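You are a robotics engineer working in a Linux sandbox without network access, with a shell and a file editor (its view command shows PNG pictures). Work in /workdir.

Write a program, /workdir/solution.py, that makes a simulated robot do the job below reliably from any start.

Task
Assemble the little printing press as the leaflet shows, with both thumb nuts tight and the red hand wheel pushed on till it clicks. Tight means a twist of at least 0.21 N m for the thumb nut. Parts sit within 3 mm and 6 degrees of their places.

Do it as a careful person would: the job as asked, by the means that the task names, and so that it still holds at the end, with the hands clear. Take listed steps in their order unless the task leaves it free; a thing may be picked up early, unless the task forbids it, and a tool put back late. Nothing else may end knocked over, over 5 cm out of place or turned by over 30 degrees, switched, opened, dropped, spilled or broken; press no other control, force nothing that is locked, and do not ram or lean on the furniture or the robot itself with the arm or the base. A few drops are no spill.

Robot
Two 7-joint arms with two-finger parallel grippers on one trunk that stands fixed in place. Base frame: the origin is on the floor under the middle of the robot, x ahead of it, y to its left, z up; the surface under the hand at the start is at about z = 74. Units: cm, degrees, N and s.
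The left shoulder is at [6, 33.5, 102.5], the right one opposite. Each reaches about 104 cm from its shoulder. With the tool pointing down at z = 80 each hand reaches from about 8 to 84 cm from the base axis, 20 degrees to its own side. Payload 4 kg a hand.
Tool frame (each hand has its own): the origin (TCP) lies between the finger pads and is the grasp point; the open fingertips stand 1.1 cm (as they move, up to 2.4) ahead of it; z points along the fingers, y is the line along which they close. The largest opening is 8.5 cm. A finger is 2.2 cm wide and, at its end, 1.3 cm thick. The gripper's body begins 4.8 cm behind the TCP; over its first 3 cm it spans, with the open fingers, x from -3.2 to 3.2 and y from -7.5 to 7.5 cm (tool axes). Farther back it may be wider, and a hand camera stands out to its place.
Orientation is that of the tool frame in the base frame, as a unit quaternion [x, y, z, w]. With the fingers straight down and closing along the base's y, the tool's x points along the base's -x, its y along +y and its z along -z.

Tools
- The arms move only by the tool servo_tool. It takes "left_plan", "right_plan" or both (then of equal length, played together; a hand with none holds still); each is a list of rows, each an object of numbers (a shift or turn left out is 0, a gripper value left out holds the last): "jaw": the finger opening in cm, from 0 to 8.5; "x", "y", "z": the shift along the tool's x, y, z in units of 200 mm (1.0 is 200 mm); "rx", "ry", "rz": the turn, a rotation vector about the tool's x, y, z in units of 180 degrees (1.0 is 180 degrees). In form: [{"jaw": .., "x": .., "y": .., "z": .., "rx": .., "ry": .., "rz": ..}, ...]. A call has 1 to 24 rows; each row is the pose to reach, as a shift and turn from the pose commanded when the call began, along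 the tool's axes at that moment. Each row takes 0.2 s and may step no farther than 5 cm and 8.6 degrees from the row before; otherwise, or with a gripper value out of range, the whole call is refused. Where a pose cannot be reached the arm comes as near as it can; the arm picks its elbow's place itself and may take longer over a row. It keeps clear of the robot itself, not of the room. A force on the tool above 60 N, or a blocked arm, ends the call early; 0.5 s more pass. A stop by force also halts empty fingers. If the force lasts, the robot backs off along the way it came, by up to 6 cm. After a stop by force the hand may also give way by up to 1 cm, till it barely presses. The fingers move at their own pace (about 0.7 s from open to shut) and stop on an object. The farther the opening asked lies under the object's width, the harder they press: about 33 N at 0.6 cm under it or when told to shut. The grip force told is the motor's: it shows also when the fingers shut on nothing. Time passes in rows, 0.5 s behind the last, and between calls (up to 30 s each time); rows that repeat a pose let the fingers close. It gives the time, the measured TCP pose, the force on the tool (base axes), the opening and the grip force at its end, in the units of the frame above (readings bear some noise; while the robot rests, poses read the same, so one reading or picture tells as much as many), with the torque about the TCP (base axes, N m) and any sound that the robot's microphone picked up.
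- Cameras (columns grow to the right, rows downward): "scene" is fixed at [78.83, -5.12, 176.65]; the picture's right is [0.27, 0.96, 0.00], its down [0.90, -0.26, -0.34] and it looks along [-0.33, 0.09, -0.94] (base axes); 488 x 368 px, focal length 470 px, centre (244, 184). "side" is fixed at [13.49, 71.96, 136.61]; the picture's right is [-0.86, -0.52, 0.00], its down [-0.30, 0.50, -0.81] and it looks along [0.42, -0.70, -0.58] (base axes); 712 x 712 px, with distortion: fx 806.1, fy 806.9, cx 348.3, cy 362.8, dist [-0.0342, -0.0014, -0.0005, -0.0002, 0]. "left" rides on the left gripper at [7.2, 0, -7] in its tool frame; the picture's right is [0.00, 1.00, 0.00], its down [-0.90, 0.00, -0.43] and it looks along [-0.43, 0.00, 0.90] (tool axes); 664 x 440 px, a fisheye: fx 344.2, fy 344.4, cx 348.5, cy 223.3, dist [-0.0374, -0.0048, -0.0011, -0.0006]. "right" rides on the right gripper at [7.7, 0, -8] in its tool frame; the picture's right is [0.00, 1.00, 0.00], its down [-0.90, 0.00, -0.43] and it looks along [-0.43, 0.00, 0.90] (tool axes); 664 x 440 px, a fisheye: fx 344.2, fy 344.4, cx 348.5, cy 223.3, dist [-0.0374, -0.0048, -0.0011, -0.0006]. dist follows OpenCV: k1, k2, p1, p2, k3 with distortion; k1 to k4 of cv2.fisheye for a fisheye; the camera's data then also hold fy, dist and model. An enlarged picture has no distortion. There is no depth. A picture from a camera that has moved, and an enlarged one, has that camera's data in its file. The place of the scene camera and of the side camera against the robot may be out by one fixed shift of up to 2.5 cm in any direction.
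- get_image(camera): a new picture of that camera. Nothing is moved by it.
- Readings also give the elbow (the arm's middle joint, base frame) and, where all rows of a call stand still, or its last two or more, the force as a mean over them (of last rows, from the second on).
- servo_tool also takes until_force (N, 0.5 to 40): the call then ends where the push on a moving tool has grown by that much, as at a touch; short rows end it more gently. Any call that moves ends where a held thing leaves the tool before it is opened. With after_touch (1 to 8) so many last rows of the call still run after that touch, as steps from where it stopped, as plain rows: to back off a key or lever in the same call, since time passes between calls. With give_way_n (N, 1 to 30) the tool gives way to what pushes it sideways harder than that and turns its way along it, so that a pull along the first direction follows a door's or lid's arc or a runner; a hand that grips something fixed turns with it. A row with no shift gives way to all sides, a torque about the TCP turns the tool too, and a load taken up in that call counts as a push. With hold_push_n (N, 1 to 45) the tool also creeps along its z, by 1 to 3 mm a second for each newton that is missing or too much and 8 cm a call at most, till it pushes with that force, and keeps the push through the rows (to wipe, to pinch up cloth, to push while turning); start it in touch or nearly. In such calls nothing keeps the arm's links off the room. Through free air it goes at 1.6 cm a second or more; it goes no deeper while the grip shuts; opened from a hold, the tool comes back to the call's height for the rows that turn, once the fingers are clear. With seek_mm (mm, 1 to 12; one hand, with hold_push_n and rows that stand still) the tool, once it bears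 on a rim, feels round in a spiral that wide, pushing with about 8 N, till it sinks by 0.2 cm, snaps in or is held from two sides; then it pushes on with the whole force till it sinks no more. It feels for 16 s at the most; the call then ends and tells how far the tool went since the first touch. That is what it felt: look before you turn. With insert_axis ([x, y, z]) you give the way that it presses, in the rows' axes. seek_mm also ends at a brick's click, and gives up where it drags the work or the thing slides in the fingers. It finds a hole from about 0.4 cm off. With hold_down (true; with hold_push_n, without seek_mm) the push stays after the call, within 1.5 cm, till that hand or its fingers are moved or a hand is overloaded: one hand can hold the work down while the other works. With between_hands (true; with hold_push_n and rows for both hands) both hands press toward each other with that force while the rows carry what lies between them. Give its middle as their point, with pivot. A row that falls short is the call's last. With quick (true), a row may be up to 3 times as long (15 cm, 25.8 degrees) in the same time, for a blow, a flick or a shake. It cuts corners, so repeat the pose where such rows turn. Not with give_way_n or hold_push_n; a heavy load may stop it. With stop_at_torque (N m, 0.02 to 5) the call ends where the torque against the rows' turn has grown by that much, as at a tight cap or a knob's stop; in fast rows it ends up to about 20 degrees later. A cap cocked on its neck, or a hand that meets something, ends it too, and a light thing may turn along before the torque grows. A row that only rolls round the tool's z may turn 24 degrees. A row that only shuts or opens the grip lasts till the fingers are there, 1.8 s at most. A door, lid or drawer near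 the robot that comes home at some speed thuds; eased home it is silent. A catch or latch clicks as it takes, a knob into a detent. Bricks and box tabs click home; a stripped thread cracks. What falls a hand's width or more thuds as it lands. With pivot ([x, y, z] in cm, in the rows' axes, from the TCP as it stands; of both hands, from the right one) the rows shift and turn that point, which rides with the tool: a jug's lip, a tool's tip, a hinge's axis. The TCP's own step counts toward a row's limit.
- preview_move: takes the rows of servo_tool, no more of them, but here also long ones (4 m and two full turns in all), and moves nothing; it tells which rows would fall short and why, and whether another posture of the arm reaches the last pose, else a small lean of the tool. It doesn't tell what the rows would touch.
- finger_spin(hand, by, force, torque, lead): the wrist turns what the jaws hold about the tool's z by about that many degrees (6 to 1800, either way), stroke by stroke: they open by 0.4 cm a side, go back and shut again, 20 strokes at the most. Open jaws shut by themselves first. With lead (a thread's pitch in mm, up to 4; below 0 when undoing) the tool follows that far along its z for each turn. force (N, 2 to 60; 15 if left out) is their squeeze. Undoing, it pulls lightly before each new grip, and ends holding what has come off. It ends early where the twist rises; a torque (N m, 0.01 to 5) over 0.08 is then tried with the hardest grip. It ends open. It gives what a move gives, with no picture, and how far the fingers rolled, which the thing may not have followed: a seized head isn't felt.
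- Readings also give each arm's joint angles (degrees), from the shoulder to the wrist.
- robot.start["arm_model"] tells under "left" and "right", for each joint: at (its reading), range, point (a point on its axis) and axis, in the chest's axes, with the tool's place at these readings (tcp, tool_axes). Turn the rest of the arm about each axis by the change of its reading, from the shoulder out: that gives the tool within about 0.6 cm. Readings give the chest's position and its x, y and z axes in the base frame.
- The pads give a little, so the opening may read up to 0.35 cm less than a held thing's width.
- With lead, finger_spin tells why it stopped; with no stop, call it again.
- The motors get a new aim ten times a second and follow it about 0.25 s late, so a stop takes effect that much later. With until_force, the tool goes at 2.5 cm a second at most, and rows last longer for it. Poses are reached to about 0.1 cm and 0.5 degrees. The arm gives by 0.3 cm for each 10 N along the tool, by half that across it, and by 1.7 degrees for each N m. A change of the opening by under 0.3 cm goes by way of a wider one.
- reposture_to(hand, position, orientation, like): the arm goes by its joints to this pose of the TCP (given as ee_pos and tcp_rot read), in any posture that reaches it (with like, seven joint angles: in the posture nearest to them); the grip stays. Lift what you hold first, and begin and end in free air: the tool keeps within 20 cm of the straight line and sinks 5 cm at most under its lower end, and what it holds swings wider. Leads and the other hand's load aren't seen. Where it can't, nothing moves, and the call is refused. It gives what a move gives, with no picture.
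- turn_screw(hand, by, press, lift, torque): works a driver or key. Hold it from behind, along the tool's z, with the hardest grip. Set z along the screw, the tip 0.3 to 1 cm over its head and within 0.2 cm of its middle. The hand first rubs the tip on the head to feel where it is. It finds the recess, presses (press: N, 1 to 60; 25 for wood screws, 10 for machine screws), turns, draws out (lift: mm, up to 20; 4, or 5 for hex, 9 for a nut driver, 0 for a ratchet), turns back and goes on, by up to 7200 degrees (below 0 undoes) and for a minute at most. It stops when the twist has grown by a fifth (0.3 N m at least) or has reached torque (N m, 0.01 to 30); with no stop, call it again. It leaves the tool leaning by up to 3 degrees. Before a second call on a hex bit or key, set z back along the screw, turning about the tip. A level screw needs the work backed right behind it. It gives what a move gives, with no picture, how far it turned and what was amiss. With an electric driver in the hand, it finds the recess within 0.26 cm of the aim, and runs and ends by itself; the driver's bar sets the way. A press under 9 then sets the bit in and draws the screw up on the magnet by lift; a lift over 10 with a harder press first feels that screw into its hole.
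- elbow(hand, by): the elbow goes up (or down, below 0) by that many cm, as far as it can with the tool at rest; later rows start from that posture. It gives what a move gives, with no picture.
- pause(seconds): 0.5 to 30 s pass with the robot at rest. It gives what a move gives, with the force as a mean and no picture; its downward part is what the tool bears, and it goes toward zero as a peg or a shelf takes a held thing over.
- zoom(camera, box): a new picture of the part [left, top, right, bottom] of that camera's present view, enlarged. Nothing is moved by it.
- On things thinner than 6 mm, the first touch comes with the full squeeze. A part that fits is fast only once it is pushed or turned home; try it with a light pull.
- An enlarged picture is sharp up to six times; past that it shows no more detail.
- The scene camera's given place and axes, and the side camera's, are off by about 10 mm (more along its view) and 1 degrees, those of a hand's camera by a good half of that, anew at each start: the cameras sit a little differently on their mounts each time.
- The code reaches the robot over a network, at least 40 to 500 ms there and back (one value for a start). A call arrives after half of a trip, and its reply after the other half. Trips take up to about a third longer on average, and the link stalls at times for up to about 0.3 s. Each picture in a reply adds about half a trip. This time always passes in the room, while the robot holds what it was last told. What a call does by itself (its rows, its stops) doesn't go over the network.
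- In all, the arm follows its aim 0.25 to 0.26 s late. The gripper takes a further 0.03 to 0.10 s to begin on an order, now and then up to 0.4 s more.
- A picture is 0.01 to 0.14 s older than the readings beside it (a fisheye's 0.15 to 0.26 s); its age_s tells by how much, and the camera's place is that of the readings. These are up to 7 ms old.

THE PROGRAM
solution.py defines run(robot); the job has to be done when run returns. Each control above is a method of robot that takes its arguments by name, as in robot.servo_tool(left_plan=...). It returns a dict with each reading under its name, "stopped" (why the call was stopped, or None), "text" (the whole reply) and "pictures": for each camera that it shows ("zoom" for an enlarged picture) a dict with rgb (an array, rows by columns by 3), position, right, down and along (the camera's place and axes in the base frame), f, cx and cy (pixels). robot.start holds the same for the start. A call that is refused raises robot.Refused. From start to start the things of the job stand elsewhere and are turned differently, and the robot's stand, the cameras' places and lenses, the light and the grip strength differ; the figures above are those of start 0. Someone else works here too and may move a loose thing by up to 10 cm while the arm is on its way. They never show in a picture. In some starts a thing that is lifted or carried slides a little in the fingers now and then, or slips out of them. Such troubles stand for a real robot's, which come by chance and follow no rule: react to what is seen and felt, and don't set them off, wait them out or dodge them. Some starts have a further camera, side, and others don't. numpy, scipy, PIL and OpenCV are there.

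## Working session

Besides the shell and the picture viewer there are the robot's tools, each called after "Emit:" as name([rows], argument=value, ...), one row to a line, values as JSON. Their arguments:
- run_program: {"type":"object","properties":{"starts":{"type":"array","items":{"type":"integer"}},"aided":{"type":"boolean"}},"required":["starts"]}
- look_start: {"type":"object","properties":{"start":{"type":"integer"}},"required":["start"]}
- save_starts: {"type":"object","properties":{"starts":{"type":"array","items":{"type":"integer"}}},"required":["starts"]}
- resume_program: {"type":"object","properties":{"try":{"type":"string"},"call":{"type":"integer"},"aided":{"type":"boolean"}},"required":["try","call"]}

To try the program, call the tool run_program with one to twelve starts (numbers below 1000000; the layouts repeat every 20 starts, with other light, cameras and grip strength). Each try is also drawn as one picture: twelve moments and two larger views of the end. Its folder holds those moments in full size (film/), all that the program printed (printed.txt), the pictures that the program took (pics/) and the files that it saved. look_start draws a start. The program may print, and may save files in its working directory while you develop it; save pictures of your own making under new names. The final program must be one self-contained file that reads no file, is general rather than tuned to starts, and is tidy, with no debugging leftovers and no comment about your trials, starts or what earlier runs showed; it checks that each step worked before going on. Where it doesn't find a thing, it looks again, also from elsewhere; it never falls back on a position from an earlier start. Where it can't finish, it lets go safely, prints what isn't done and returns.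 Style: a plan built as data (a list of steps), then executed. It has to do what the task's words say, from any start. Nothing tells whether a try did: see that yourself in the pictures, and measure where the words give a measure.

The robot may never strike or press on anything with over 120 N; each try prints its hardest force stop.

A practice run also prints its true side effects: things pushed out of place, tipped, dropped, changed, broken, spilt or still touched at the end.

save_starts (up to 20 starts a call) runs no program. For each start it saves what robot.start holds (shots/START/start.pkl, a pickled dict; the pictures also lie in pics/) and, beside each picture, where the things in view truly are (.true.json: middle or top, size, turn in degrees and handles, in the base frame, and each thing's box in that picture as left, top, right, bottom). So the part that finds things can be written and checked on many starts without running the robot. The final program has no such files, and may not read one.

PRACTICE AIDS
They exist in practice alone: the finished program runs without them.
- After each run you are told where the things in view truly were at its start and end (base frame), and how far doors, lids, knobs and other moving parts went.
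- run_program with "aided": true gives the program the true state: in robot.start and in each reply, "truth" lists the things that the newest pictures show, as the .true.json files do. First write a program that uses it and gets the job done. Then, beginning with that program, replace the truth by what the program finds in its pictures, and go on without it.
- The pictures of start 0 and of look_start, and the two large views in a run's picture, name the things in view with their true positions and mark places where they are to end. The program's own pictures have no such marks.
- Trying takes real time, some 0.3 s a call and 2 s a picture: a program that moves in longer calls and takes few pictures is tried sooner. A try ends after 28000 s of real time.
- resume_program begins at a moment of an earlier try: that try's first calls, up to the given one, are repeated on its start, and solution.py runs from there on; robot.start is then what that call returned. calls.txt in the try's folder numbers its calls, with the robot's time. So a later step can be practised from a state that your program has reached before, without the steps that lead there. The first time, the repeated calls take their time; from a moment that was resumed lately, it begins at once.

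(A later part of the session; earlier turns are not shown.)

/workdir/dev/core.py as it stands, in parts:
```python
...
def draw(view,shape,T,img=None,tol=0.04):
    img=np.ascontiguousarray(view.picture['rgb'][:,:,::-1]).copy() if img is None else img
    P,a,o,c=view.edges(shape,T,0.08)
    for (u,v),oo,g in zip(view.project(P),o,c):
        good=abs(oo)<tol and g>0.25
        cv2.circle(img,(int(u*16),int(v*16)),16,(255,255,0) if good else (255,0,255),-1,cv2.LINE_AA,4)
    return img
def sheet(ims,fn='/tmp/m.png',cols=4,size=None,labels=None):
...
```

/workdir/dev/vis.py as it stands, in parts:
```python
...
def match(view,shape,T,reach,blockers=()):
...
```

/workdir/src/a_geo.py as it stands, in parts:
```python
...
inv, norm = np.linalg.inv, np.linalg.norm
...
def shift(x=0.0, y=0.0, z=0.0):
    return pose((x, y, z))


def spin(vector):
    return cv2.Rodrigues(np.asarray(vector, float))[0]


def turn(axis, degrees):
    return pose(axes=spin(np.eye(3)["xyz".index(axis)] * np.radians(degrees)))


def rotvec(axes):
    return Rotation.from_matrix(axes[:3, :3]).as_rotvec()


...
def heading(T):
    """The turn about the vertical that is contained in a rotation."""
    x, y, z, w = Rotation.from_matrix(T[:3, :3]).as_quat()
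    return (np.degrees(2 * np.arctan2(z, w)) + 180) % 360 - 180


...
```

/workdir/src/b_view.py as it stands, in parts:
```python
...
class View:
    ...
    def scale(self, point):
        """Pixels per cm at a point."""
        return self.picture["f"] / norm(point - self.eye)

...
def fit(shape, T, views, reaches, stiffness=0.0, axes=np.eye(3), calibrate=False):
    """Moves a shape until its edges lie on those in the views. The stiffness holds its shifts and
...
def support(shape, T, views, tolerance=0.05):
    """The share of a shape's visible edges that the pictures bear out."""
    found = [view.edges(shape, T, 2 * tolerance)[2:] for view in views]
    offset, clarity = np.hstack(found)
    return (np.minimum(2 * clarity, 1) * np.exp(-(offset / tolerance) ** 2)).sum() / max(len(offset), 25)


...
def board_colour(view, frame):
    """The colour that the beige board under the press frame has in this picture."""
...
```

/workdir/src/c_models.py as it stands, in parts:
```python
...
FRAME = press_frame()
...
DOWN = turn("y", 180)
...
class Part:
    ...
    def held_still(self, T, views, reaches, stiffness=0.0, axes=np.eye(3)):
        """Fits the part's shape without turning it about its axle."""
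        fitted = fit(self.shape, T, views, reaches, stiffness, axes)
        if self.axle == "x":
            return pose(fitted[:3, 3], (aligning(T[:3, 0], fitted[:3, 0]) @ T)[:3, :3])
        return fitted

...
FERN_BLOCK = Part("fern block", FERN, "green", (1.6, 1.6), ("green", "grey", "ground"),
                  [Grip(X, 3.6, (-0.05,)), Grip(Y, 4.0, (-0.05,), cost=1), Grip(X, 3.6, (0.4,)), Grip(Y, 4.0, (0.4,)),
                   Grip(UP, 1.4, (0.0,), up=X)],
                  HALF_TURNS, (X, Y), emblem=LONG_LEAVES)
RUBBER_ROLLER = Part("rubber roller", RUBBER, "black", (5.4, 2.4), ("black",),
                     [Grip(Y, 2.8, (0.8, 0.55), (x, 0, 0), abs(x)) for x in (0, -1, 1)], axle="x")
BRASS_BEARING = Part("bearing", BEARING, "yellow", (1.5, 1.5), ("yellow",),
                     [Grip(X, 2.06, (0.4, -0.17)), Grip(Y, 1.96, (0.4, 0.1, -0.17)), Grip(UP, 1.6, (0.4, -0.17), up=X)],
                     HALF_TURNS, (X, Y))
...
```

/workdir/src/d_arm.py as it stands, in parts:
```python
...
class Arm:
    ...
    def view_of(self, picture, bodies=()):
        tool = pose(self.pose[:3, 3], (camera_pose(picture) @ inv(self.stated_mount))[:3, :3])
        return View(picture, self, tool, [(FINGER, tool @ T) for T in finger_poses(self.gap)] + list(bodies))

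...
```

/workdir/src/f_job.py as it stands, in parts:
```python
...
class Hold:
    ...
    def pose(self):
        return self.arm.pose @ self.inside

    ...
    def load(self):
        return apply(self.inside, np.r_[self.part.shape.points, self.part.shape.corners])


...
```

```bash
cd /workdir; grep -A22 "^#285" runs/011_start120/notes.txt | cut -c1-200 | grep -v "outlook\|parked"; cat > /tmp/a.py <<'E'
import pickle
st,log=pickle.load(open('runs/011_start120/log.pkl','rb'))
for i in range(280,290):
    n,k,r=log[i]
    print(i+1,n,r.get('t'),len(k.get('right_plan',[])),r.get('right_ee_pos'), r.get('right_finger_gap'), r.get('heard'), r.get('stopped'))
E
python /tmp/a.py | cut -c1-200; python - <<'E'
import json,glob
for s in range(20):
    th={}
    for f in glob.glob(f'/workdir/shots/{s}/pics/*.true.json'):
        for t in json.load(open(f))['things']: th[t['name']]=t
    F=th['hand press frame']['centre']
    print(s,F,th['hand press frame'].get('turn'),[ [round(a-b,1) for a,b in zip(th[n]['centre'],F)] for n in ('steel roller','rubber roller','red hand wheel','beige project board') if n in th])
print(th['beige project board'])
E
```

```text
#285 674s in hand [-0.14 -0 2.58] moved [-0.05 -0 0] [-0.17 -1.58 -0.02] 0.65 2.11
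#287 681s SETBACK the right arm was stopped: stopped in row 15 (right hand): the held thing left the tool; the commanded pose is now the measured one
#317 755s examined bearing [62.04 -5.08 75.93] [62.19 -5.19 75.42] 47.65 4.2 0.73 [14.7 52.4 -26.6 62.5 21.8 70.1 -39.9]
#317 755s grasps 59 [1.35 4.74 25.35 26.28 27.28 28.28 33.11 33.11] [0 0 0 0 0 0 0 0]
#317 755s grasp right [62.04 -5.31 78] 137.65 4.2 2.06 True
#322 765s again [0 -0 0] 0.64
#325 771s shut [-0 -0.08 -0.01] 2.12 [0.1 -0.9 0.8]
#328 774s in hand [-0.01 0.01 2.6] moved [-0.01 0.01 0] [-0.02 -0.11 0.1] 0.58 2.12
#333 783s in hand [-0 -0.01 2.6] moved [0.01 -0.01 0] [-0.02 1.91 -0.06] 0.66 2.12
#333 783s refit [0.04 0.01 0] -0.07 0.77
#339 790s entry [-0.01 -0.02 0.05] 0.35 [33.9 37 -7.4 86.3 3.7 56.3 -131.7]
#341 796s fed 4 0.01 [-0.01 0.04 0.01] [0.3 -0.1 0.6] thud
#345 800s confirm bearing [-0.06 -0.02 0] 0.57 0.85
#345 800s STEP set the top plate on the studs
#353 834s examined top plate [63.54 -26.38 75.93] [63.71 -26.89 75.13] 89.78 0.27 0.86 [4.4 42.8 -5.2 71.2 3.7 65.9 -99.7]
#353 834s grasps 24 [2.02 2.02 2.02 2.02 3.02 3.02 3.02 3.02] [2 2 1 1 1 1 0 0]
#353 834s grasp right [63.72 -26.89 77.03] 89.78 0.27 5.8 True
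281 servo_tool 669.7 6 [65.99, -6.03, 77.91] 3.49 None None
282 servo_tool 671.1 1 [65.97, -6.03, 77.92] 2.11 None None
283 servo_tool 673.2 6 [65.97, -6.05, 80.93] 2.11 None None
284 pause 674.5 0 [65.97, -6.05, 80.91] 2.11 None None
285 zoom None 0 None None None None
286 servo_tool 677.2 5 [65.97, -6.23, 91.25] 2.11 None None
287 servo_tool 680.9 24 [59.36, -4.23, 91.5] 0.0 thud stopped in row 15 (right hand): the held thing left the tool; the commanded pose is now the measured one
288 pause 682.7 0 [59.38, -4.24, 91.51] 0.0 None None
289 servo_tool 688.6 24 [48.52, -31.75, 104.96] 8.51 None None
290 servo_tool 690.1 3 [47.37, -35.17, 106.7] 8.51 None None
0 [50.2, 0.0, 80.8] None [[-2.0, 17.0, -4.2], [-3.2, -17.0, -4.0], [-5.6, -24.9, -2.9], [4.0, 0.0, -5.4]]
1 [40.2, -10.0, 80.8] None [[-2.0, 17.0, -4.2], [-3.2, -17.0, -4.0], [-5.6, -24.9, -2.9], [4.0, 0.0, -5.4]]
2 [40.2, 0.0, 80.8] None [[-2.0, 17.0, -4.2], [-3.2, -17.0, -4.0], [-5.6, -24.9, -2.9], [4.0, 0.0, -5.4]]
3 [45.2, 5.0, 80.8] None [[-2.0, 17.0, -4.2], [-3.2, -17.0, -4.0], [-5.6, -25.0, -2.9], [4.0, 0.0, -5.4]]
4 [40.2, 0.0, 80.8] None [[-2.0, 17.0, -4.2], [-3.2, -17.0, -4.0], [-5.6, -24.9, -2.9], [4.0, 0.0, -5.4]]
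5 [50.2, 0.0, 80.8] None [[-2.0, 17.0, -4.2], [-3.2, -17.0, -4.0], [-5.6, -24.9, -2.9], [4.0, 0.0, -5.4]]
6 [40.2, 0.0, 80.8] None [[-2.0, 17.0, -4.2], [-3.2, -17.0, -4.0], [-5.6, -25.0, -2.9], [4.0, 0.0, -5.4]]
7 [35.2, -5.0, 80.8] None [[-2.0, 17.0, -4.2], [-3.2, -17.0, -4.0], [-5.6, -25.0, -2.9], [4.0, 0.0, -5.4]]
8 [40.2, 5.0, 80.8] None [[-2.0, 17.0, -4.2], [-3.2, -17.0, -4.0], [-5.6, -25.0, -2.9], [4.0, 0.0, -5.4]]
9 [45.2, 5.0, 80.8] None [[-2.0, 17.0, -4.2], [-3.2, -17.0, -4.0], [-5.6, -24.9, -2.9], [4.0, 0.0, -5.4]]
10 [45.2, 5.0, 80.8] None [[-2.0, 17.0, -4.2], [-3.2, -17.0, -4.0], [-5.6, -24.9, -2.9], [4.0, 0.0, -5.4]]
11 [45.2, 5.0, 80.8] None [[-2.0, 17.0, -4.2], [-3.2, -17.0, -4.0], [-5.6, -24.9, -2.9], [4.0, 0.0, -5.4]]
12 [45.2, 5.0, 80.8] None [[-2.0, 17.0, -4.2], [-3.2, -17.0, -4.0], [-5.6, -25.0, -2.9], [4.0, 0.0, -5.4]]
13 [40.2, -5.0, 80.8] None [[-2.0, 17.0, -4.2], [-3.2, -17.0, -4.0], [-5.6, -24.9, -2.9], [4.0, 0.0, -5.4]]
14 [50.2, 0.0, 80.8] None [[-2.0, 17.0, -4.2], [-3.2, -17.0, -4.0], [-5.6, -25.0, -2.9], [4.0, 0.0, -5.4]]
15 [45.2, 0.0, 80.8] None [[-2.0, 17.0, -4.2], [-3.2, -17.0, -4.0], [-5.6, -25.0, -2.9], [4.0, 0.0, -5.4]]
16 [45.2, 15.0, 80.8] None [[-2.0, 17.0, -4.2], [-3.2, -17.0, -4.0], [-5.6, -25.0, -2.9], [4.0, 0.0, -5.4]]
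17 [45.2, -5.0, 80.8] None [[-2.0, 17.0, -4.2], [-3.2, -17.0, -4.0], [-5.6, -25.0, -2.9], [4.0, 0.0, -5.4]]
18 [50.2, 0.0, 80.8] None [[-2.0, 17.0, -4.2], [-3.2, -17.0, -4.0], [-5.6, -24.9, -2.9], [4.0, 0.0, -5.4]]
19 [35.2, -5.0, 80.8] None [[-2.0, 17.0, -4.2], [-3.2, -17.0, -4.0], [-5.6, -25.0, -2.9], [4.0, 0.0, -5.4]]
{'name': 'beige project board', 'centre': [39.2, -5.0, 75.4], 'size': [78.0, 32.0, 2.8], 'yaw': -90.0, 'tilt': 0, 'foot_top_z': [74.0, 76.8], 'box': [-18, -72, 548, 200]}
```

```bash
cd /workdir; cat > dev/logs.py <<'E'
exec(open('/workdir/dev/core.py').read())
def load_log(folder):
    st,log=pickle.load(open(folder+'/log.pkl','rb'))
    return st,log
def pic_of(log,n):
    name,kw,r=log[n-1]
    c,p=next(iter(r['pictures'].items())) if name=='zoom' else (kw['camera'],r['pictures'][kw['camera']])
    return dict(p,rgb=cv2.imdecode(p['rgb'],1))
def bench_at(folder,n,cls=None):
    """readings as of call n, mounts from the notes"""
    st,log=load_log(folder); B=(cls or Assembler)(type('R',(),dict(start=st,Refused=KeyError))())
    return B,log
def view_at(B,log,n,bodies=()):
    A={a.name:a for a in B.arms}; arm=A[log[n-1][1]['camera']]
    for _,_,r in log[:n]: arm.readings.update(r)
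    return arm.view_of(pic_of(log,n),bodies)
E
cat > /tmp/a.py <<'E'
exec(open('/workdir/dev/logs.py').read())
st,log=load_log('runs/011_start127')
ns=[i+1 for i,(n,k,r) in enumerate(log) if n in('zoom','get_image')]
print([(n,log[n-1][0][0]) for n in ns])
ims=[pic_of(log,n)['rgb'][:,:,::-1] for n in (54,58,198,202,707,711,71,216,726)if log[n-1][0]=='zoom']
print(len(ims))
sheet(ims,'/tmp/m.png',3,480)
E
python /tmp/a.py
```

```text
[(7, 'g'), (10, 'g'), (15, 'g'), (19, 'g'), (23, 'z'), (27, 'z'), (30, 'z'), (33, 'z'), (38, 'z'), (42, 'z'), (45, 'z'), (49, 'z'), (54, 'z'), (55, 'g'), (58, 'z'), (59, 'g'), (66, 'z'), (72, 'z'), (77, 'z'), (92, 'z'), (96, 'z'), (97, 'g'), (101, 'z'), (102, 'g'), (106, 'z'), (112, 'z'), (118, 'z'), (129, 'z'), (132, 'z'), (133, 'g'), (136, 'z'), (137, 'g'), (141, 'z'), (147, 'z'), (157, 'z'), (158, 'g'), (161, 'z'), (162, 'g'), (169, 'z'), (175, 'z'), (181, 'z'), (193, 'z'), (198, 'z'), (199, 'g'), (202, 'z'), (203, 'g'), (211, 'z'), (217, 'z'), (222, 'z'), (235, 'z'), (241, 'z'), (242, 'g'), (247, 'z'), (248, 'g'), (257, 'z'), (263, 'z'), (268, 'z'), (281, 'z'), (287, 'z'), (288, 'g'), (291, 'z'), (292, 'g'), (301, 'z'), (310, 'z'), (311, 'g'), (314, 'z'), (315, 'g'), (323, 'z'), (332, 'z'), (333, 'g'), (336, 'z'), (337, 'g'), (343, 'z'), (349, 'z'), (359, 'z'), (360, 'g'), (363, 'z'), (364, 'g'), (370, 'z'), (376, 'z'), (381, 'z'), (394, 'z'), (397, 'z'), (398, 'g'), (402, 'z'), (403, 'g'), (408, 'z'), (414, 'z'), (418, 'z'), (432, 'z'), (436, 'z'), (437, 'g'), (440, 'z'), (441, 'g'), (446, 'z'), (452, 'z'), (457, 'z'), (562, 'z'), (565, 'z'), (566, 'g'), (572, 'z'), (573, 'g'), (583, 'z'), (589, 'z'), (594, 'z'), (703, 'z'), (707, 'z'), (708, 'g'), (711, 'z'), (712, 'g'), (721, 'z'), (727, 'z'), (737, 'z'), (738, 'g'), (741, 'z'), (742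, 'g'), (745, 'z'), (746, 'g'), (749, 'z'), (750, 'g'), (758, 'z'), (764, 'z'), (769, 'z'), (781, 'z')]
6
```

```bash
cd /workdir; cat > /tmp/a.py <<'E'
exec(open('/workdir/dev/logs.py').read())
B,log=bench_at('runs/011_start127',0)
A={a.name:a for a in B.arms}
A['left'].mount=A['left'].stated_mount@pose([0.06,0.17,-1.21])
ims=[pic_of(log,n)['rgb'][:,:,::-1] for n in (54,58,198,202,707,711,310,336,727)]
sheet(ims,'/tmp/m.png',3,460)
E
python /tmp/a.py
```

```text
(no output)
```

View /tmp/m.png

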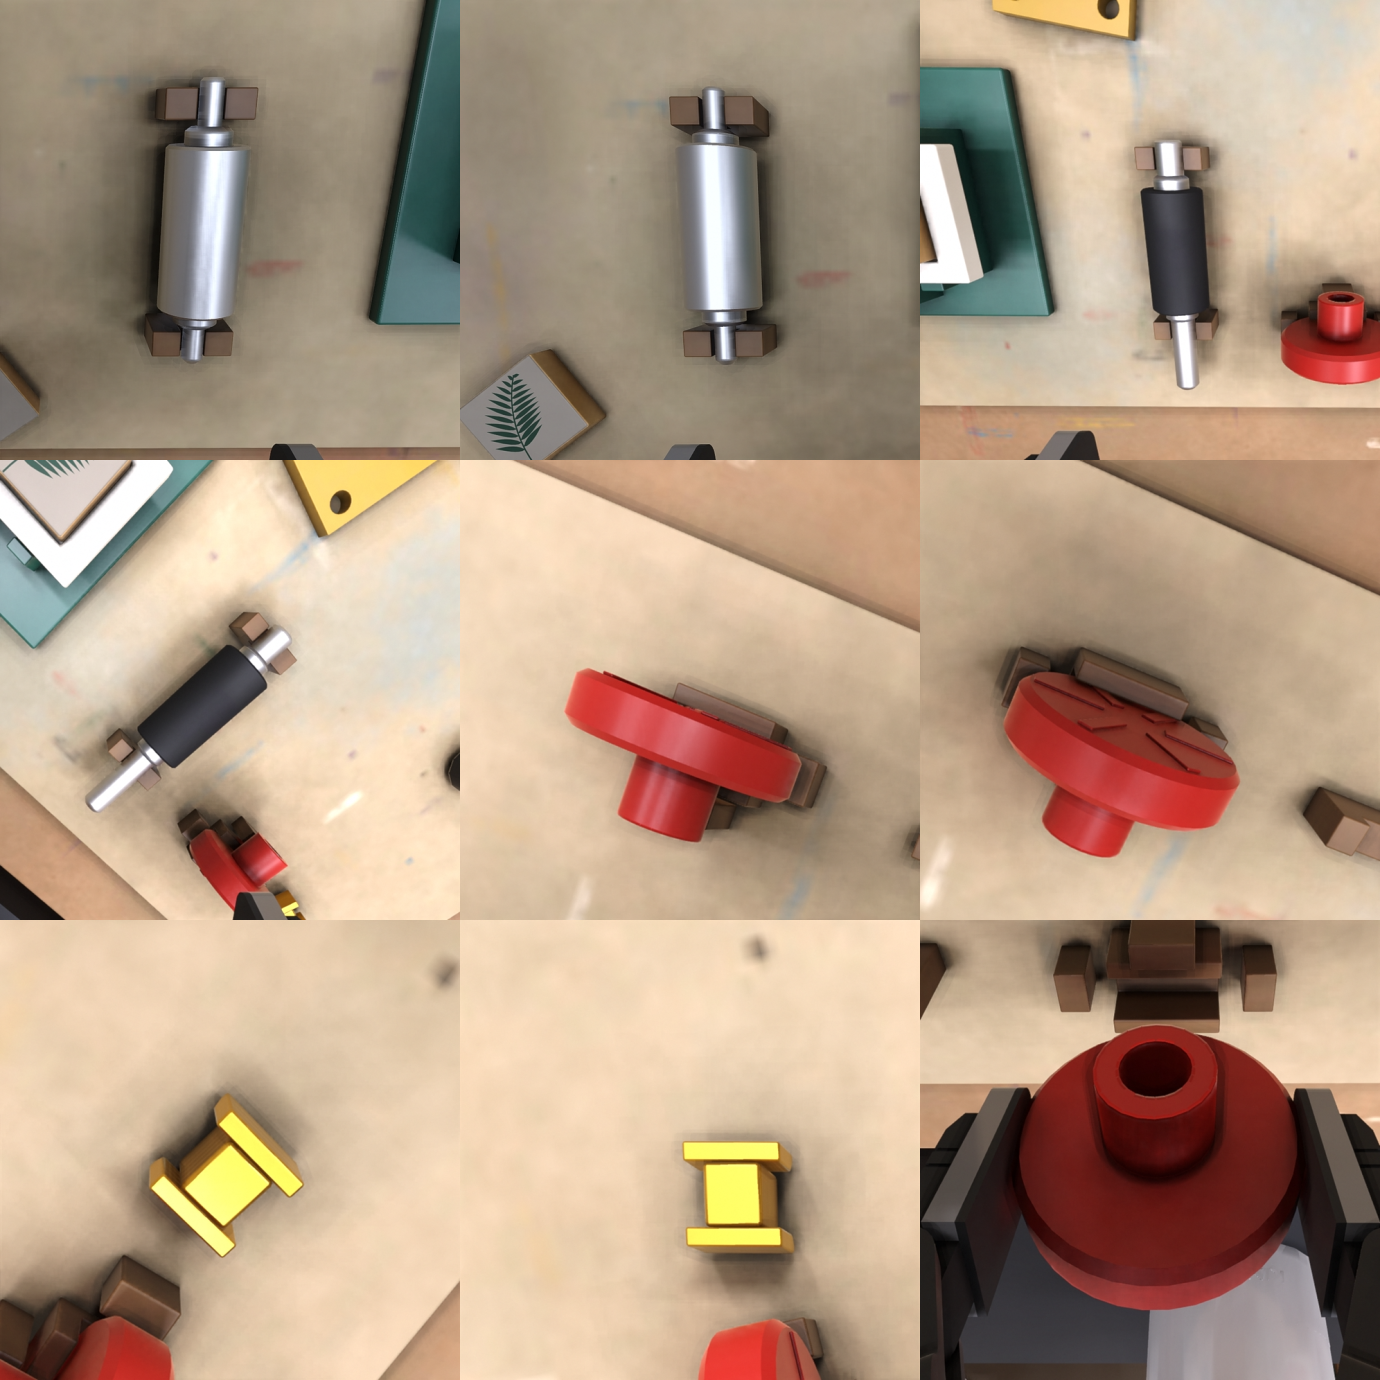

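```bash
cd /workdir; for s in 120 124 129; do echo == $s; grep "STEP\|in hand\|confirm\|fed" runs/011_start$s/notes.txt | cut -c1-150 | sed -n 1,36p | grep -v "bearing" | awk '/STEP screw/{exit} {print}' | cut -d' ' -f1,3- ; done | head -110
```

```text
== 120
#72 STEP lay the steel roller in the lower slots
#94 in hand [0.07 0.01 1.56] moved [-0 0.01 -0.01] [-0 -0.76 0.25] 0.74 2.71
#99 in hand [0.08 0.01 1.56] moved [0.01 0 -0.01] [0 -0.43 0.05] 0.79 2.71
#107 fed 4 0.01 [0.05 0.05 0.01] [-0.2 -0.2 -2.2] None
#111 confirm steel roller [0.04 -0 0.02] 0.82 0.86
#111 STEP lay the bed on the steel roller
#133 in hand [5.98 -0.01 1.96] moved [0.07 -0.02 -0.02] [-0.06 0.33 -0.44] 0.89 5.57
#139 in hand [5.99 -0.01 1.95] moved [0.01 0 -0.02] [-0.06 -0.01 0.02] 0.87 5.57
#145 fed 4 0.04 [0.05 0.08 0.04] [-0.4 0.4 0] None
#149 confirm press bed [0.05 0.07 0.01] 0.32 0.96
#149 STEP set the fern block in the bed
#171 in hand [-0.07 0.01 2.39] moved [-0.06 0.01 -0.01] [0.05 -0.13 0.02] 0.95 4.01
#177 in hand [-0.06 0.02 2.39] moved [0.01 0 -0] [0.01 0.43 0.06] 0.84 4.01
#185 fed 4 -0.11 [0.03 0.01 -0.11] [-0.1 0.9 1] None
#189 confirm fern block [0.09 -0.01 -0.02] 1.14 0.95
#189 STEP lay the rubber roller in the upper slots
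#215 in hand [-0.02 -0 1.55] moved [0.01 -0 0] [0 -0.33 0.02] 0.87 2.76
#220 in hand [-0.02 0 1.55] moved [0 0 -0] [-0 0.22 -0] 0.87 2.76
#225 fed 4 0.03 [0.02 0 0.03] [-0.5 1.3 0.1] None
#229 confirm rubber roller [0.01 0.01 -0] 0.42 0.88
#248 in hand [-0.04 -0.01 2.52] moved [-0.03 -0.01 0] [0.15 1.68 -0.07] 0.78 2.13
#253 in hand [-0.01 -0.03 2.54] moved [0.04 -0.02 0.01] [-0.03 -0.23 -0.16] 0.63 2.08
#260 fed 4 0.09 [0.03 -0.05 0.09] [1 0.4 -0.7] None
#285 in hand [-0.14 -0 2.58] moved [-0.05 -0 0] [-0.17 -1.58 -0.02] 0.65 2.11
#328 in hand [-0.01 0.01 2.6] moved [-0.01 0.01 0] [-0.02 -0.11 0.1] 0.58 2.12
#333 in hand [-0 -0.01 2.6] moved [0.01 -0.01 0] [-0.02 1.91 -0.06] 0.66 2.12
#341 fed 4 0.01 [-0.01 0.04 0.01] [0.3 -0.1 0.6] thud
#345 STEP set the top plate on the studs
#367 in hand [-0.05 -0 1.95] moved [0 -0 -0] [0.14 0.05 0.11] 0.96 5.78
#372 in hand [-0.03 -0 1.94] moved [0.01 -0 -0] [0.05 -0.04 -0.01] 0.97 5.78
#379 fed 4 0.02 [-0.05 0.02 0.02] [0.2 -1 0.9] thud
#383 confirm top plate [-0.05 0.02 0.01] 0.16 0.98
== 124
#45 STEP lay the steel roller in the lower slots
#68 in hand [0.03 0.02 1.54] moved [0.02 0.02 -0] [-0 0.19 -0.04] 0.83 2.76
#73 in hand [0.04 0.02 1.53] moved [0.01 0.01 -0.01] [-0 -0.04 -0.03] 0.85 2.76
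#84 fed 4 0.03 [-0.03 -0.03 0.03] [-0.2 0.5 -2] None
#88 confirm steel roller [-0.01 -0.04 0.01] 0.49 0.88
#88 STEP lay the bed on the steel roller
#110 in hand [5.79 0.04 1.98] moved [0.01 0.03 0.02] [-0.26 0.2 -0.03] 0.93 5.61
#115 in hand [5.74 0.04 2.47] moved [-0.04 -0 0.48] [0.15 -4.55 0.02] 0.91 5.61
#122 fed 4 -0.01 [0.09 -0.06 -0.01] [-0.6 0.4 -0.1] None
#126 confirm press bed [0.06 -0.03 -0] 0.21 0.97
#126 STEP set the fern block in the bed
#151 in hand [-0.05 0.02 2.32] moved [-0.07 0.02 0] [-0.12 0.52 0.09] 0.96 3.6
#156 in hand [-0.06 0.03 2.33] moved [-0.01 0.01 0] [-0.07 -0.12 -0.05] 0.9 3.6
#165 fed 4 -0.09 [0.07 0.01 -0.09] [-0.1 1 0.7] None
#169 confirm fern block [0.02 -0.08 -0.02] 0.66 0.94
#169 STEP lay the rubber roller in the upper slots
#192 in hand [0.02 -0.01 1.44] moved [0.06 -0.01 0] [-0 -0.16 0.07] 0.89 2.75
#197 in hand [0.05 -0.03 1.46] moved [0.04 -0.02 0.01] [0 1.57 -0.17] 0.62 2.75
#204 fed 4 0.36 [0.04 -0.01 0.36] [1.3 0.9 0] None
#205 fed 8 0.23 [0.02 -0.02 0.23] [-0.4 0.3 -0.1] None
#206 fed 0 0.17 [0 0 0.17] [0.5 1.4 1.3] None
#210 confirm rubber roller [-0.05 -0.01 -0.01] 0.15 0.89
#231 in hand [-0.08 0.04 2.53] moved [-0.03 0.04 -0] [0.17 -0.26 0.14] 0.66 2.08
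#258 in hand [0.1 0.02 2.72] moved [0.03 0.02 0.01] [0.01 -0.7 0.14] 0.53 2.17
#263 in hand [0.09 0.01 2.72] moved [-0.01 -0.01 0] [-0.1 1.24 0.12] 0.54 2.17
#269 fed 4 1.17 [0.14 0.04 1.17] [1.3 0.3 -0.2] None
#270 fed 8 -0.03 [0.04 0.03 -0.03] [2 3 3.9] None
#294 in hand [-0.01 -0.01 2.64] moved [-0.02 -0.01 0.01] [0.04 -0.52 -0.11] 0.69 2.14
#300 in hand [-0.03 -0 2.64] moved [-0.01 0 0] [0.06 1.95 -0.14] 0.76 2.14
#308 fed 4 -0.03 [0.01 0.01 -0.03] [-0.9 0.6 0.5] None
#312 STEP set the top plate on the studs
#331 in hand [0 -0 1.6] moved [0.02 -0 -0] [-0.11 -0.01 -0.04] 0.98 5.78
== 129
#47 STEP lay the steel roller in the lower slots
#70 in hand [-0.02 -0.01 1.59] moved [0.05 -0.01 0] [0 -0.08 -0.06] 0.83 2.78
#75 in hand [-0.01 -0.01 1.58] moved [0.01 0 -0.01] [0 -0.17 -0.07] 0.88 2.78
#86 fed 4 0.1 [-0.04 -0.02 0.1] [0 0 -3] None
#90 confirm steel roller [-0.02 -0.02 0.01] 0.41 0.88
#90 STEP lay the bed on the steel roller
#111 in hand [-5.91 0.01 2.06] moved [-0.03 0.01 0.01] [-0.05 -0.13 -0.14] 0.71 5.57
#116 in hand [-5.89 0.01 2.06] moved [0.02 0 -0.01] [0 0.17 0] 0.68 5.57
#119 fed 4 -0.03 [0.08 -0.07 -0.03] [-0.1 1.1 0.5] None
#123 confirm press bed [0.08 -0.01 -0.01] 0.09 0.94
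#123 STEP set the fern block in the bed
#143 in hand [-0.06 -0 2.34] moved [-0.04 -0 -0.01] [-0.45 0.57 0.35] 0.93 3.6
#149 in hand [0.1 -0.03 2.36] moved [0.16 -0.02 0.03] [0.06 1.9 -0.06] 0.61 3.6
#155 fed 4 0.21 [0.08 0.03 0.21] [0.2 1.1 0.7] None
#159 confirm fern block [0.08 -0.05 -0.01] 1.66 0.95
#159 STEP lay the rubber roller in the upper slots
#179 in hand [0.06 0.03 1.63] moved [0 0.03 0] [-0 -0.61 0.15] 0.82 2.78
#184 in hand [0.05 0.03 1.63] moved [-0.01 0 -0] [-0 -0.11 0.05] 0.79 2.78
#194 fed 4 0.03 [0.04 0 0.03] [0.7 1.3 -0.4] None
#198 confirm rubber roller [0.02 0.01 -0] 0.87 0.89
#222 in hand [-0.05 0.03 2.62] moved [-0.04 0.03 -0] [0.02 0.62 0.31] 0.7 2.11
#227 in hand [-0.04 0.04 2.62] moved [0.01 0.01 0] [-0.21 1.73 0.32] 0.73 2.11
#234 fed 4 -0.01 [-0 0.05 -0.01] [-0.8 -1.3 0.2] None
#260 in hand [-0.08 -0.02 2.64] moved [0.04 -0.02 0.01] [-0.09 -0.12 -0.07] 0.69 1.97
#287 in hand [-0.01 -0.01 2.69] moved [-0.04 -0.01 0] [0.01 -0.26 0.05] 0.7 2.12
#292 in hand [0 -0.01 2.69] moved [0.01 0 0] [0.12 0.48 -0.15] 0.81 2.12
#299 fed 4 -0.11 [0.06 0 -0.11] [1.1 0 0.6] None
#303 STEP set the top plate on the studs
#325 in hand [3.01 0.03 1.69] moved [-0.02 0.04 0] [0.27 -0.25 0.05] 0.9 5.8
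#329 in hand [3.01 0.04 1.69] moved [0.01 0.01 -0] [-0 -0.11 -0.01] 0.91 5.8
#338 fed 4 0.93 [-0.07 -0.02 0.93] [0.1 -0.7 -1.8] None
#339 fed 8 0.02 [0.04 0.02 0.02] [-0.6 -0.9 0.3] None
```

```bash
cd /workdir; cat >> dev/logs.py <<'E'
import re
def bench_from(folder):
    """An Assembler with mounts refitted from the logged calibration views."""
    B,log=bench_at(folder,0)
    notes=open(folder+'/notes.txt').read().split('\n')
    for arm in B.arms:
        views=[]
        for l in notes:
            m=re.match(r'#(\d+) \S+ calibration (\w+) \S+ \S+ \[(.*?)\] (\S+)',l)
            if m and m[2]==arm.name and float(m[4])>0.55: views.append(view_at(B,log,int(m[1])))
            m=re.match(r'#(\d+) \S+ calibrated (\w+) \[(.*?)\] \[(.*?)\] \[(.*?)\]',l)
            if m and m[2]==arm.name: p,r,d=[np.array(m[k].split(),float) for k in (3,4,5)]
        arm.mount=arm.stated_mount@pose(d)
        T=fit(FRAME,pose(p,spin(np.radians(r))),views,(0.5,0.4,0.3,0.2,0.12,0.08,0.06),calibrate=True)
        arm.board=np.median([board_colour(v,T) for v in views],axis=0); B.frame=B.board=shift(*T[:3,3])@turn('z',heading(T))
    return B,log,notes
E
cat > /tmp/a.py <<'E'
exec(open('/workdir/dev/logs.py').read())
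ims=[]
for folder,n0,n1,part,p in (('runs/011_start124',192,197,RUBBER_ROLLER,[0.02,-0.01,1.44]),('runs/011_start129',143,149,FERN_BLOCK,[-0.06,0,2.34]),('runs/011_start124',258,263,BRASS_BEARING,[0.1,0.02,2.72])):
    B,log,notes=bench_from(folder)
    v0=view_at(B,log,n0); v1=view_at(B,log,n1)
    best=None,-1
    for lean in (0,15,-15):
      for yaw in (0,90,180,270):
        T=part.held_still(v0.tool@shift(*p)@turn('y',lean)@DOWN@turn('z',yaw),[v0],(0.35,0.25,0.15,0.08,0.06),(0.5,3,3,30,1,30),v0.tool[:3,:3])
        best=max(best,(T,support(part.shape,T,[v0])),key=lambda a:a[1])
    inside=inv(v0.tool)@best[0]; print(part.name,best[1],inside[:3,3],v0.size,v0.scale(best[0][:3,3]),v1.scale(v1.tool[:3,3]))
    ims.append(draw(v0,part.shape,best[0]))
    for reaches in ((0.35,0.25,0.15,0.08,0.06),(0.12,0.08,0.06),(0.06,0.06)):
      for st in ((0.5,3,3,30,1,30),(0.5,3,3,30,30,30)):
        T=part.held_still(v1.tool@inside,[v1],reaches,st,v1.tool[:3,:3]); ch=inv(v1.tool)@T
        print('  ',reaches[0],st[4],(ch-inside)[:3,3].round(2),np.degrees(rotvec(ch@inv(inside))).round(2),round(support(part.shape,T,[v1]),2))
    print('  unchanged',support(part.shape,v1.tool@inside,[v1]))
    ims.append(draw(v1,part.shape,v1.tool@inside))
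sheet(ims,'/tmp/m.png',2,600)
E
python /tmp/a.py
```

```text
rubber roller 0.8847855031446645 [ 0.02778553 -0.01006496  1.44026837] [664 664] 31.72154076806087 34.738985903346695
   0.35 1 [ 0.03 -0.02  0.01] [ 0.    1.64 -0.18] 0.61
   0.35 30 [ 0.03 -0.02  0.01] [-0.   -0.09  0.1 ] 0.64
   0.12 1 [ 0.04 -0.03  0.01] [-0.01 -1.93  0.28] 0.71
   0.12 30 [ 0.03 -0.03  0.01] [-0.   -0.12  0.17] 0.65
   0.06 1 [ 0.04 -0.01  0.01] [-0.   -1.34  0.12] 0.68
   0.06 30 [ 0.03 -0.01  0.01] [-0.   -0.16  0.06] 0.62
  unchanged 0.580205016531923
fern block 0.9275590486142047 [-0.0575563  -0.00431745  2.33786906] [664 664] 85.67480187759742 44.277334819811976
   0.35 1 [ 0.15 -0.02  0.03] [ 0.07  1.72 -0.06] 0.61
   0.35 30 [ 0.14 -0.03  0.02] [-0.01  0.12  0.04] 0.5
   0.12 1 [-0.   -0.    0.01] [ 0.12 -3.61 -0.07] 0.45
   0.12 30 [0.14 0.01 0.01] [0.03 0.07 0.15] 0.55
   0.06 1 [-0.01 -0.01  0.  ] [ 0.03 -1.08  0.06] 0.28
   0.06 30 [-0.02 -0.01  0.  ] [ 0.02 -0.02  0.05] 0.27
  unchanged 0.25872534597260743
bearing 0.527335753814439 [0.10612401 0.01658727 2.7262068 ] [664 664] 133.36517708952607 46.5459253870276
   0.35 1 [-0.02 -0.01  0.  ] [-0.1   1.02  0.09] 0.53
   0.35 30 [-0.03 -0.01 -0.  ] [-0.13  0.07  0.07] 0.52
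   0.12 1 [-0.02 -0.01  0.  ] [-0.12  1.09  0.07] 0.53
   0.12 30 [-0.02 -0.01  0.  ] [-0.12  0.06  0.07] 0.53
   0.06 1 [-0.02 -0.01  0.  ] [-0.13  1.02  0.1 ] 0.53
   0.06 30 [-0.02 -0.01  0.  ] [-0.11  0.04  0.04] 0.53
  unchanged 0.504734704096879
```

View /tmp/m.png

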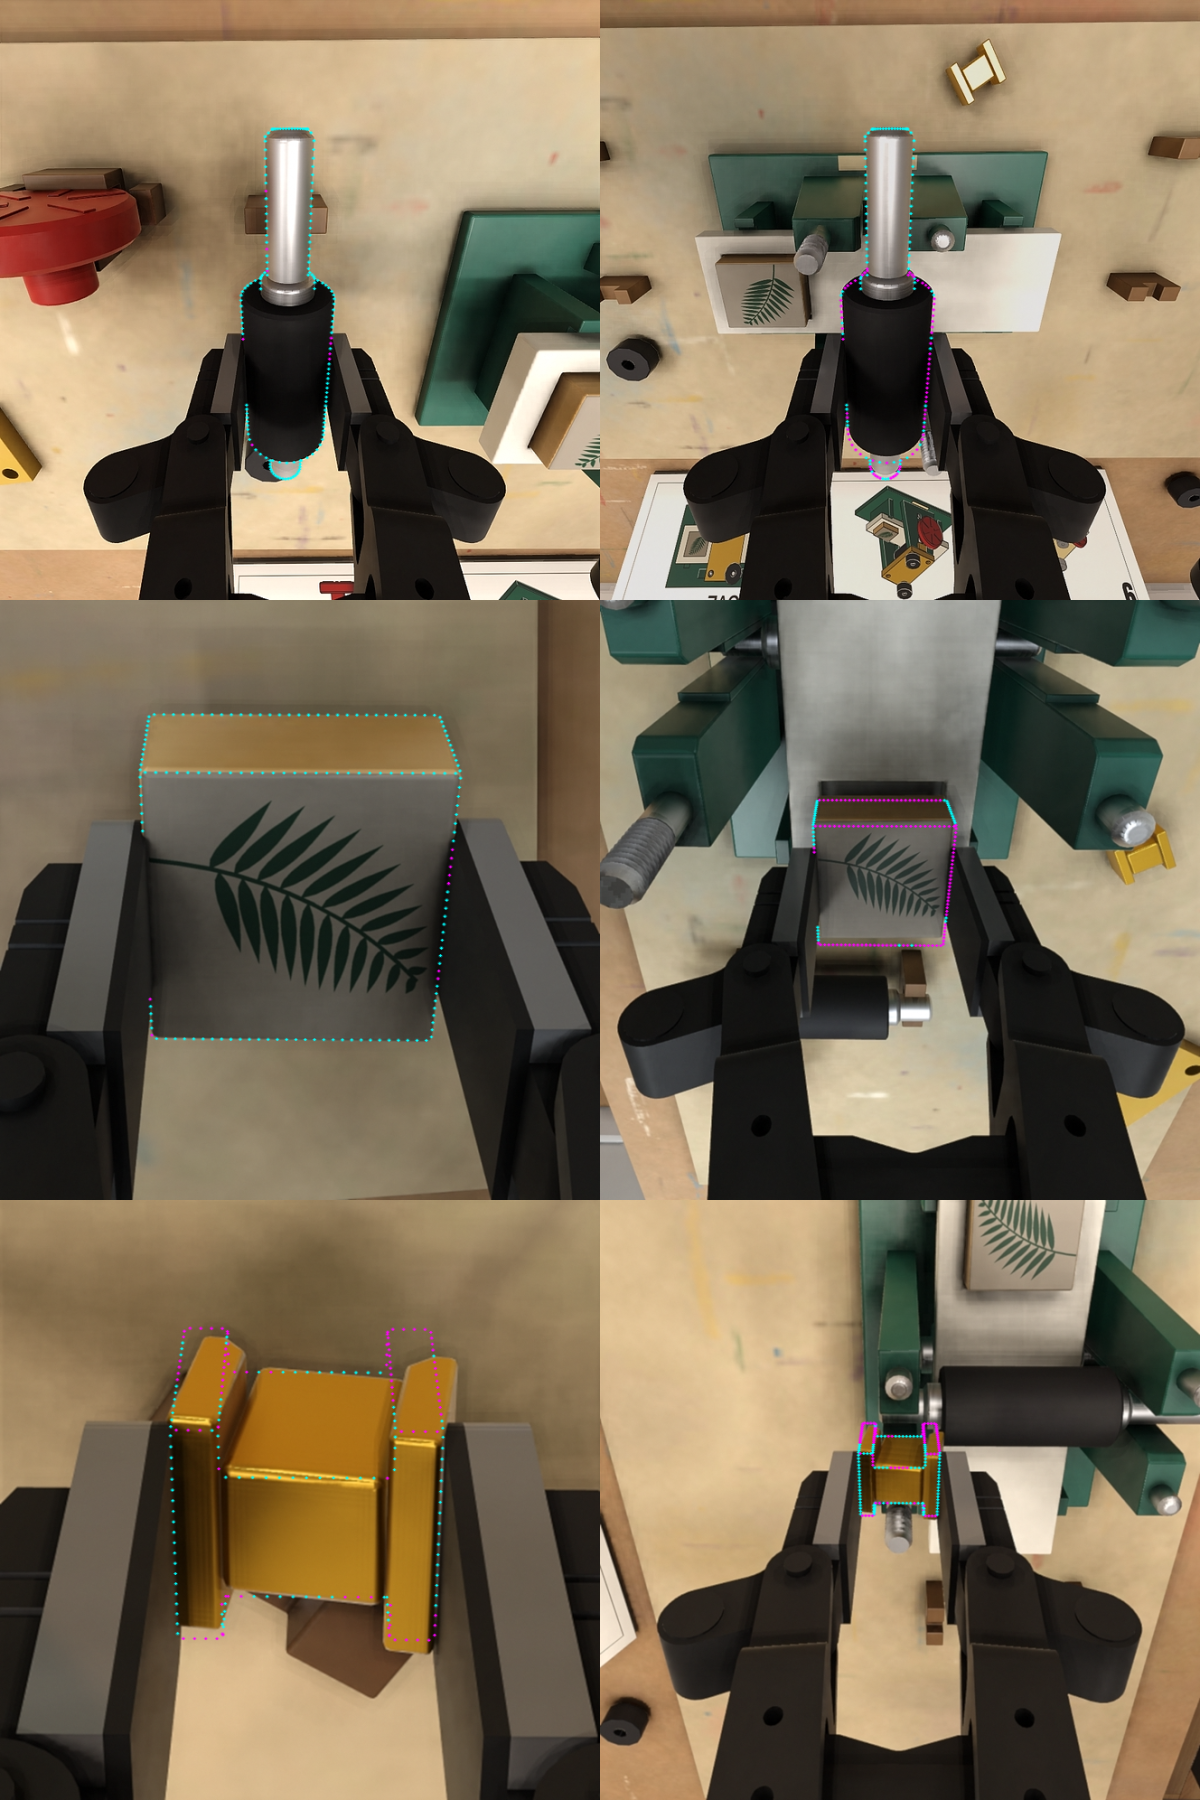

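```bash
cd /workdir; cat > dev/t_hand.py <<'E'
exec(open('/workdir/dev/logs.py').read())
import time
NAME={p.name:p for p in KIND.values()}
def remeasure(part,view,inside,enough):
    best=None,-1.0; n=0
    for slide,sink,swing,cant in sorted(product((0,-0.4,0.4),(0,0.3,0.6,1.0),(0,-7,7),(0,-8,8)),key=lambda g:norm(np.array(g)/(0.3,0.5,6,6)))[:40]:
        guess=view.tool@shift(slide,0,sink)@pose(inside[:3,3])@turn('y',swing)@turn('x',cant)@pose(axes=inside[:3,:3])
        T=part.held_still(guess,[view],(0.3,0.2,0.12,0.08,0.05,0.05),(0.2,0.2,0.3,2,0.5,2),view.tool[:3,:3]); n+=1
        best=max(best,(T,support(part.shape,T,[view],0.04)),key=lambda a:a[1])
        if best[1]>enough: break
    return best+(n,)
ims=[];lab=[]
for s in sys.argv[1:]:
    B,log,notes=bench_from('runs/011_start'+s); prev=None
    for l in notes:
        m=re.match(r'#(\d+) \S+ examined (.*?) \[',l)
        if m: part=NAME[m[2]]; prev=None
        if 'screw the near' in l: break
        m=re.match(r'#(\d+) \S+ in hand \[(.*?)\] moved \[(.*?)\] \[(.*?)\] (\S+) (\S+)',l)
        if not m: continue
        v=view_at(B,log,int(m[1])); p=np.array(m[2].split(),float)
        if prev is None:
            best=None,-1
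            for lean in (0,15,-15,45,-45):
              for yaw in (0,90,180,270):
                T=part.held_still(v.tool@shift(*p)@turn('y',lean)@DOWN@turn('z',yaw),[v],(0.25,0.15,0.08,0.06),(0.5,3,3,30,1,30),v.tool[:3,:3])
                best=max(best,(T,support(part.shape,T,[v])),key=lambda a:a[1])
            prev=inv(v.tool)@best[0]
        t=time.time(); T,sc,n=remeasure(part,v,prev,0.85); ch=inv(v.tool)@T
        print(s,m[1],part.name,'old',m[5],'new',round(support(part.shape,T,[v]),2),n,(ch-prev)[:3,3].round(2),np.degrees(rotvec(ch@inv(prev))).round(1),round(time.time()-t,1))
        if sc<0.7: ims.append(draw(v,part.shape,T)); lab.append(f'{s} {m[1]}')
        prev=ch
sheet(ims[:16],'/tmp/m.png',4,400,lab)
E
python dev/t_hand.py 124 129 127
```

```text
124 68 steel roller old 0.83 new 0.85 40 [ 0.01  0.   -0.02] [ 0.   0.2 -0. ] 2.1
124 73 steel roller old 0.85 new 0.87 1 [ 0.03  0.   -0.05] [-0.   0.3 -0. ] 0.1
124 110 press bed old 0.93 new 0.93 1 [-0. -0.  0.] [-0.4 -0.  -0. ] 0.0
124 115 press bed old 0.91 new 0.9 2 [-0.03 -0.    0.45] [ 0.5 -4.4  0. ] 0.1
124 151 fern block old 0.96 new 0.97 1 [-0.01  0.01  0.01] [-0.6 -0.  -0.2] 0.1
124 156 fern block old 0.9 new 0.91 1 [-0.01  0.   -0.  ] [ 0.1 -0.1  0.1] 0.0
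124 192 rubber roller old 0.89 new 0.89 1 [ 0. -0. -0.] [ 0. -0. -0.] 0.1
124 197 rubber roller old 0.62 new 0.87 40 [-0.01  0.01  0.26] [ 0.  -1.2  0.1] 2.1
124 231 bearing old 0.66 new 0.61 40 [-0.03 -0.12 -0.01] [ 6.1  7.8 -0.2] 2.1
124 258 bearing old 0.53 new 0.66 40 [-0.17  0.08  0.23] [-6.9 -7.1  2.1] 2.4
124 263 bearing old 0.54 new 0.64 40 [-0.39 -0.02  0.01] [ 2.1  1.  -2. ] 1.5
124 294 bearing old 0.69 new 0.74 40 [-0.15  0.01  0.21] [0.8 1.3 0.5] 1.7
124 300 bearing old 0.76 new 0.76 40 [ 0.01 -0.   -0.03] [ 0.5  2.  -0.1] 1.0
124 331 top plate old 0.98 new 0.98 1 [-0. -0.  0.] [-0.  0.  0.] 0.0
124 335 top plate old 0.93 new 0.93 1 [-0.01  0.   -0.  ] [-0.1  0.  -0. ] 0.0
124 367 thumb nut old 0.87 new 0.86 40 [ 0.01  0.01 -0.01] [-0.4  0.2  0.3] 1.2
124 372 thumb nut old 0.91 new 0.92 1 [-0.02  0.01  0.01] [-0.5 -0.2  0.2] 0.0
124 565 thumb nut old 0.86 new 0.88 1 [ 0.01 -0.01 -0.  ] [1.  0.2 0. ] 0.0
124 569 thumb nut old 0.82 new 0.84 40 [ 0.03 -0.   -0.01] [0.2 0.2 0.3] 1.0
124 584 thumb nut old 0.49 new 0.49 40 [-0.56  0.16 -0.08] [-6.8  0.1  0. ] 0.8
124 627 thumb nut old 0.86 new 0.86 40 [-0.03  0.    0.03] [ 0.3 -0.5 -0.1] 1.1
124 631 thumb nut old 0.88 new 0.88 4 [ 0.08  0.   -0.05] [ 0.1  0.9 -0.3] 0.1
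124 650 thumb nut old 0.54 new 0.56 40 [-0.02 -0.02  0.59] [ 0.2  1.1 -0.2] 0.8
129 70 steel roller old 0.83 new 0.83 40 [ 0.01 -0.   -0.02] [ 8.   0.2 -0. ] 1.3
129 75 steel roller old 0.88 new 0.89 1 [ 0.02  0.   -0.04] [-0.   0.1 -0.1] 0.0
129 111 press bed old 0.71 new 0.71 40 [ 0.   -0.    0.01] [-0.4 -0.  -0. ] 1.1
129 116 press bed old 0.68 new 0.68 40 [ 0.02  0.   -0.02] [0.5 0.2 0. ] 1.1
129 143 fern block old 0.93 new 0.95 1 [0. 0. 0.] [-0.7  0.  -0.1] 0.0
129 149 fern block old 0.61 new 0.93 2 [-0.02 -0.01  0.34] [ 0.8 -1.4 -0.1] 0.0
129 179 rubber roller old 0.82 new 0.83 40 [0.02 0.   0.05] [-0.  -0.7  0.1] 1.4
129 184 rubber roller old 0.79 new 0.78 40 [-0.    0.    0.02] [-0.  -0.5  0.1] 1.3
129 222 bearing old 0.7 new 0.75 40 [-0.09  0.01  0.14] [-0.3  0.5  0.6] 1.4
129 227 bearing old 0.73 new 0.74 40 [ 0.02  0.   -0.02] [-0.5  1.8  0. ] 0.9
129 260 bearing old 0.69 new 0.68 40 [-0.24  0.03  0.12] [0.3 6.4 1.1] 1.1
129 287 bearing old 0.7 new 0.7 40 [-0.1   0.02  0.14] [-0.2  0.2 -0.2] 1.4
129 292 bearing old 0.81 new 0.81 40 [ 0.05 -0.01 -0.04] [ 0.5  0.7 -0.2] 0.9
129 325 top plate old 0.9 new 0.91 1 [-0.  0. -0.] [0.2 0.  0. ] 0.0
129 329 top plate old 0.91 new 0.91 1 [ 0.01  0.   -0.01] [-0.2 -0.1 -0.1] 0.0
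129 392 thumb nut old 0.78 new 0.8 40 [ 0.02 -0.   -0.02] [-0.   2.1  0. ] 1.3
129 397 thumb nut old 0.87 new 0.87 40 [-0.03  0.01  0.05] [-0.4 -0.9 -0. ] 0.9
129 566 thumb nut old 0.84 new 0.86 40 [ 0.  0. -0.] [0.4 0.2 0.1] 1.1
129 570 thumb nut old 0.89 new 0.9 1 [-0.02  0.01  0.05] [-0.   0.4  0. ] 0.0
129 573 thumb nut old 0.89 new 0.91 1 [-0.01  0.    0.02] [-0.   0.1 -0.1] 0.0
129 599 thumb nut old 0.9 new 0.9 1 [ 0.  0. -0.] [-0.5  0.3  0. ] 0.0
129 603 thumb nut old 0.89 new 0.9 1 [-0.03  0.    0.02] [-0.6 -0.5  0.3] 0.0
127 72 steel roller old 0.73 new 0.74 40 [-0.01 -0.    0.01] [-8.  -0.1 -0.1] 1.2
127 77 steel roller old 0.84 new 0.86 40 [ 0.02  0.   -0.05] [-0.   0.4  0. ] 1.2
127 112 press bed old 0.56 new 0.57 40 [ 0.01  0.   -0.  ] [ 0.4  0.  -0. ] 1.2
127 118 press bed old 0.57 new 0.57 40 [-0.01 -0.01  0.  ] [0.3 0.4 0. ] 1.1
127 147 fern block old 0.86 new 0.89 1 [-0.01  0.01  0.01] [-0.6 -0.   0.1] 0.0
127 175 fern block old 0.93 new 0.96 1 [-0.02  0.    0.04] [-0.5 -0.2 -0.1] 0.0
127 181 fern block old 0.87 new 0.88 1 [-0.02 -0.01  0.04] [ 0.2 -1.4  0.2] 0.0
127 217 rubber roller old 0.86 new 0.88 18 [-0.   -0.    0.05] [-7.9 -0.5 -0.1] 0.6
127 222 rubber roller old 0.8 new 0.83 40 [-0.    0.   -0.02] [-8.   0.4 -0.1] 1.3
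127 263 bearing old 0.66 new 0.74 40 [-0.18  0.01  0.24] [ 0.6 -0.8  0. ] 1.5
127 268 bearing old 0.7 new 0.77 40 [ 0.01  0.   -0.01] [-0.1 -0.9  0.1] 1.0
127 349 bearing old 0.62 new 0.88 4 [-0.08  0.05 -0.05] [ 0.4  6.7 -0.1] 0.1
127 376 bearing old 0.66 new 0.67 40 [-0.11 -0.01  0.14] [0.4 0.5 0.2] 1.4
127 381 bearing old 0.82 new 0.83 40 [ 0.11 -0.01 -0.1 ] [0.  0.7 0.2] 0.9
127 414 top plate old 0.94 new 0.94 1 [-0.  0.  0.] [ 0. -0. -0.] 0.0
127 418 top plate old 0.89 new 0.9 1 [ 0.    0.   -0.02] [-0.2  0.  -0.1] 0.0
127 452 thumb nut old 0.87 new 0.9 1 [-0.01 -0.    0.01] [-1.   0.3 -0.1] 0.0
127 457 thumb nut old 0.87 new 0.9 1 [-0.03  0.    0.05] [ 0.   0.6 -0.2] 0.0
```

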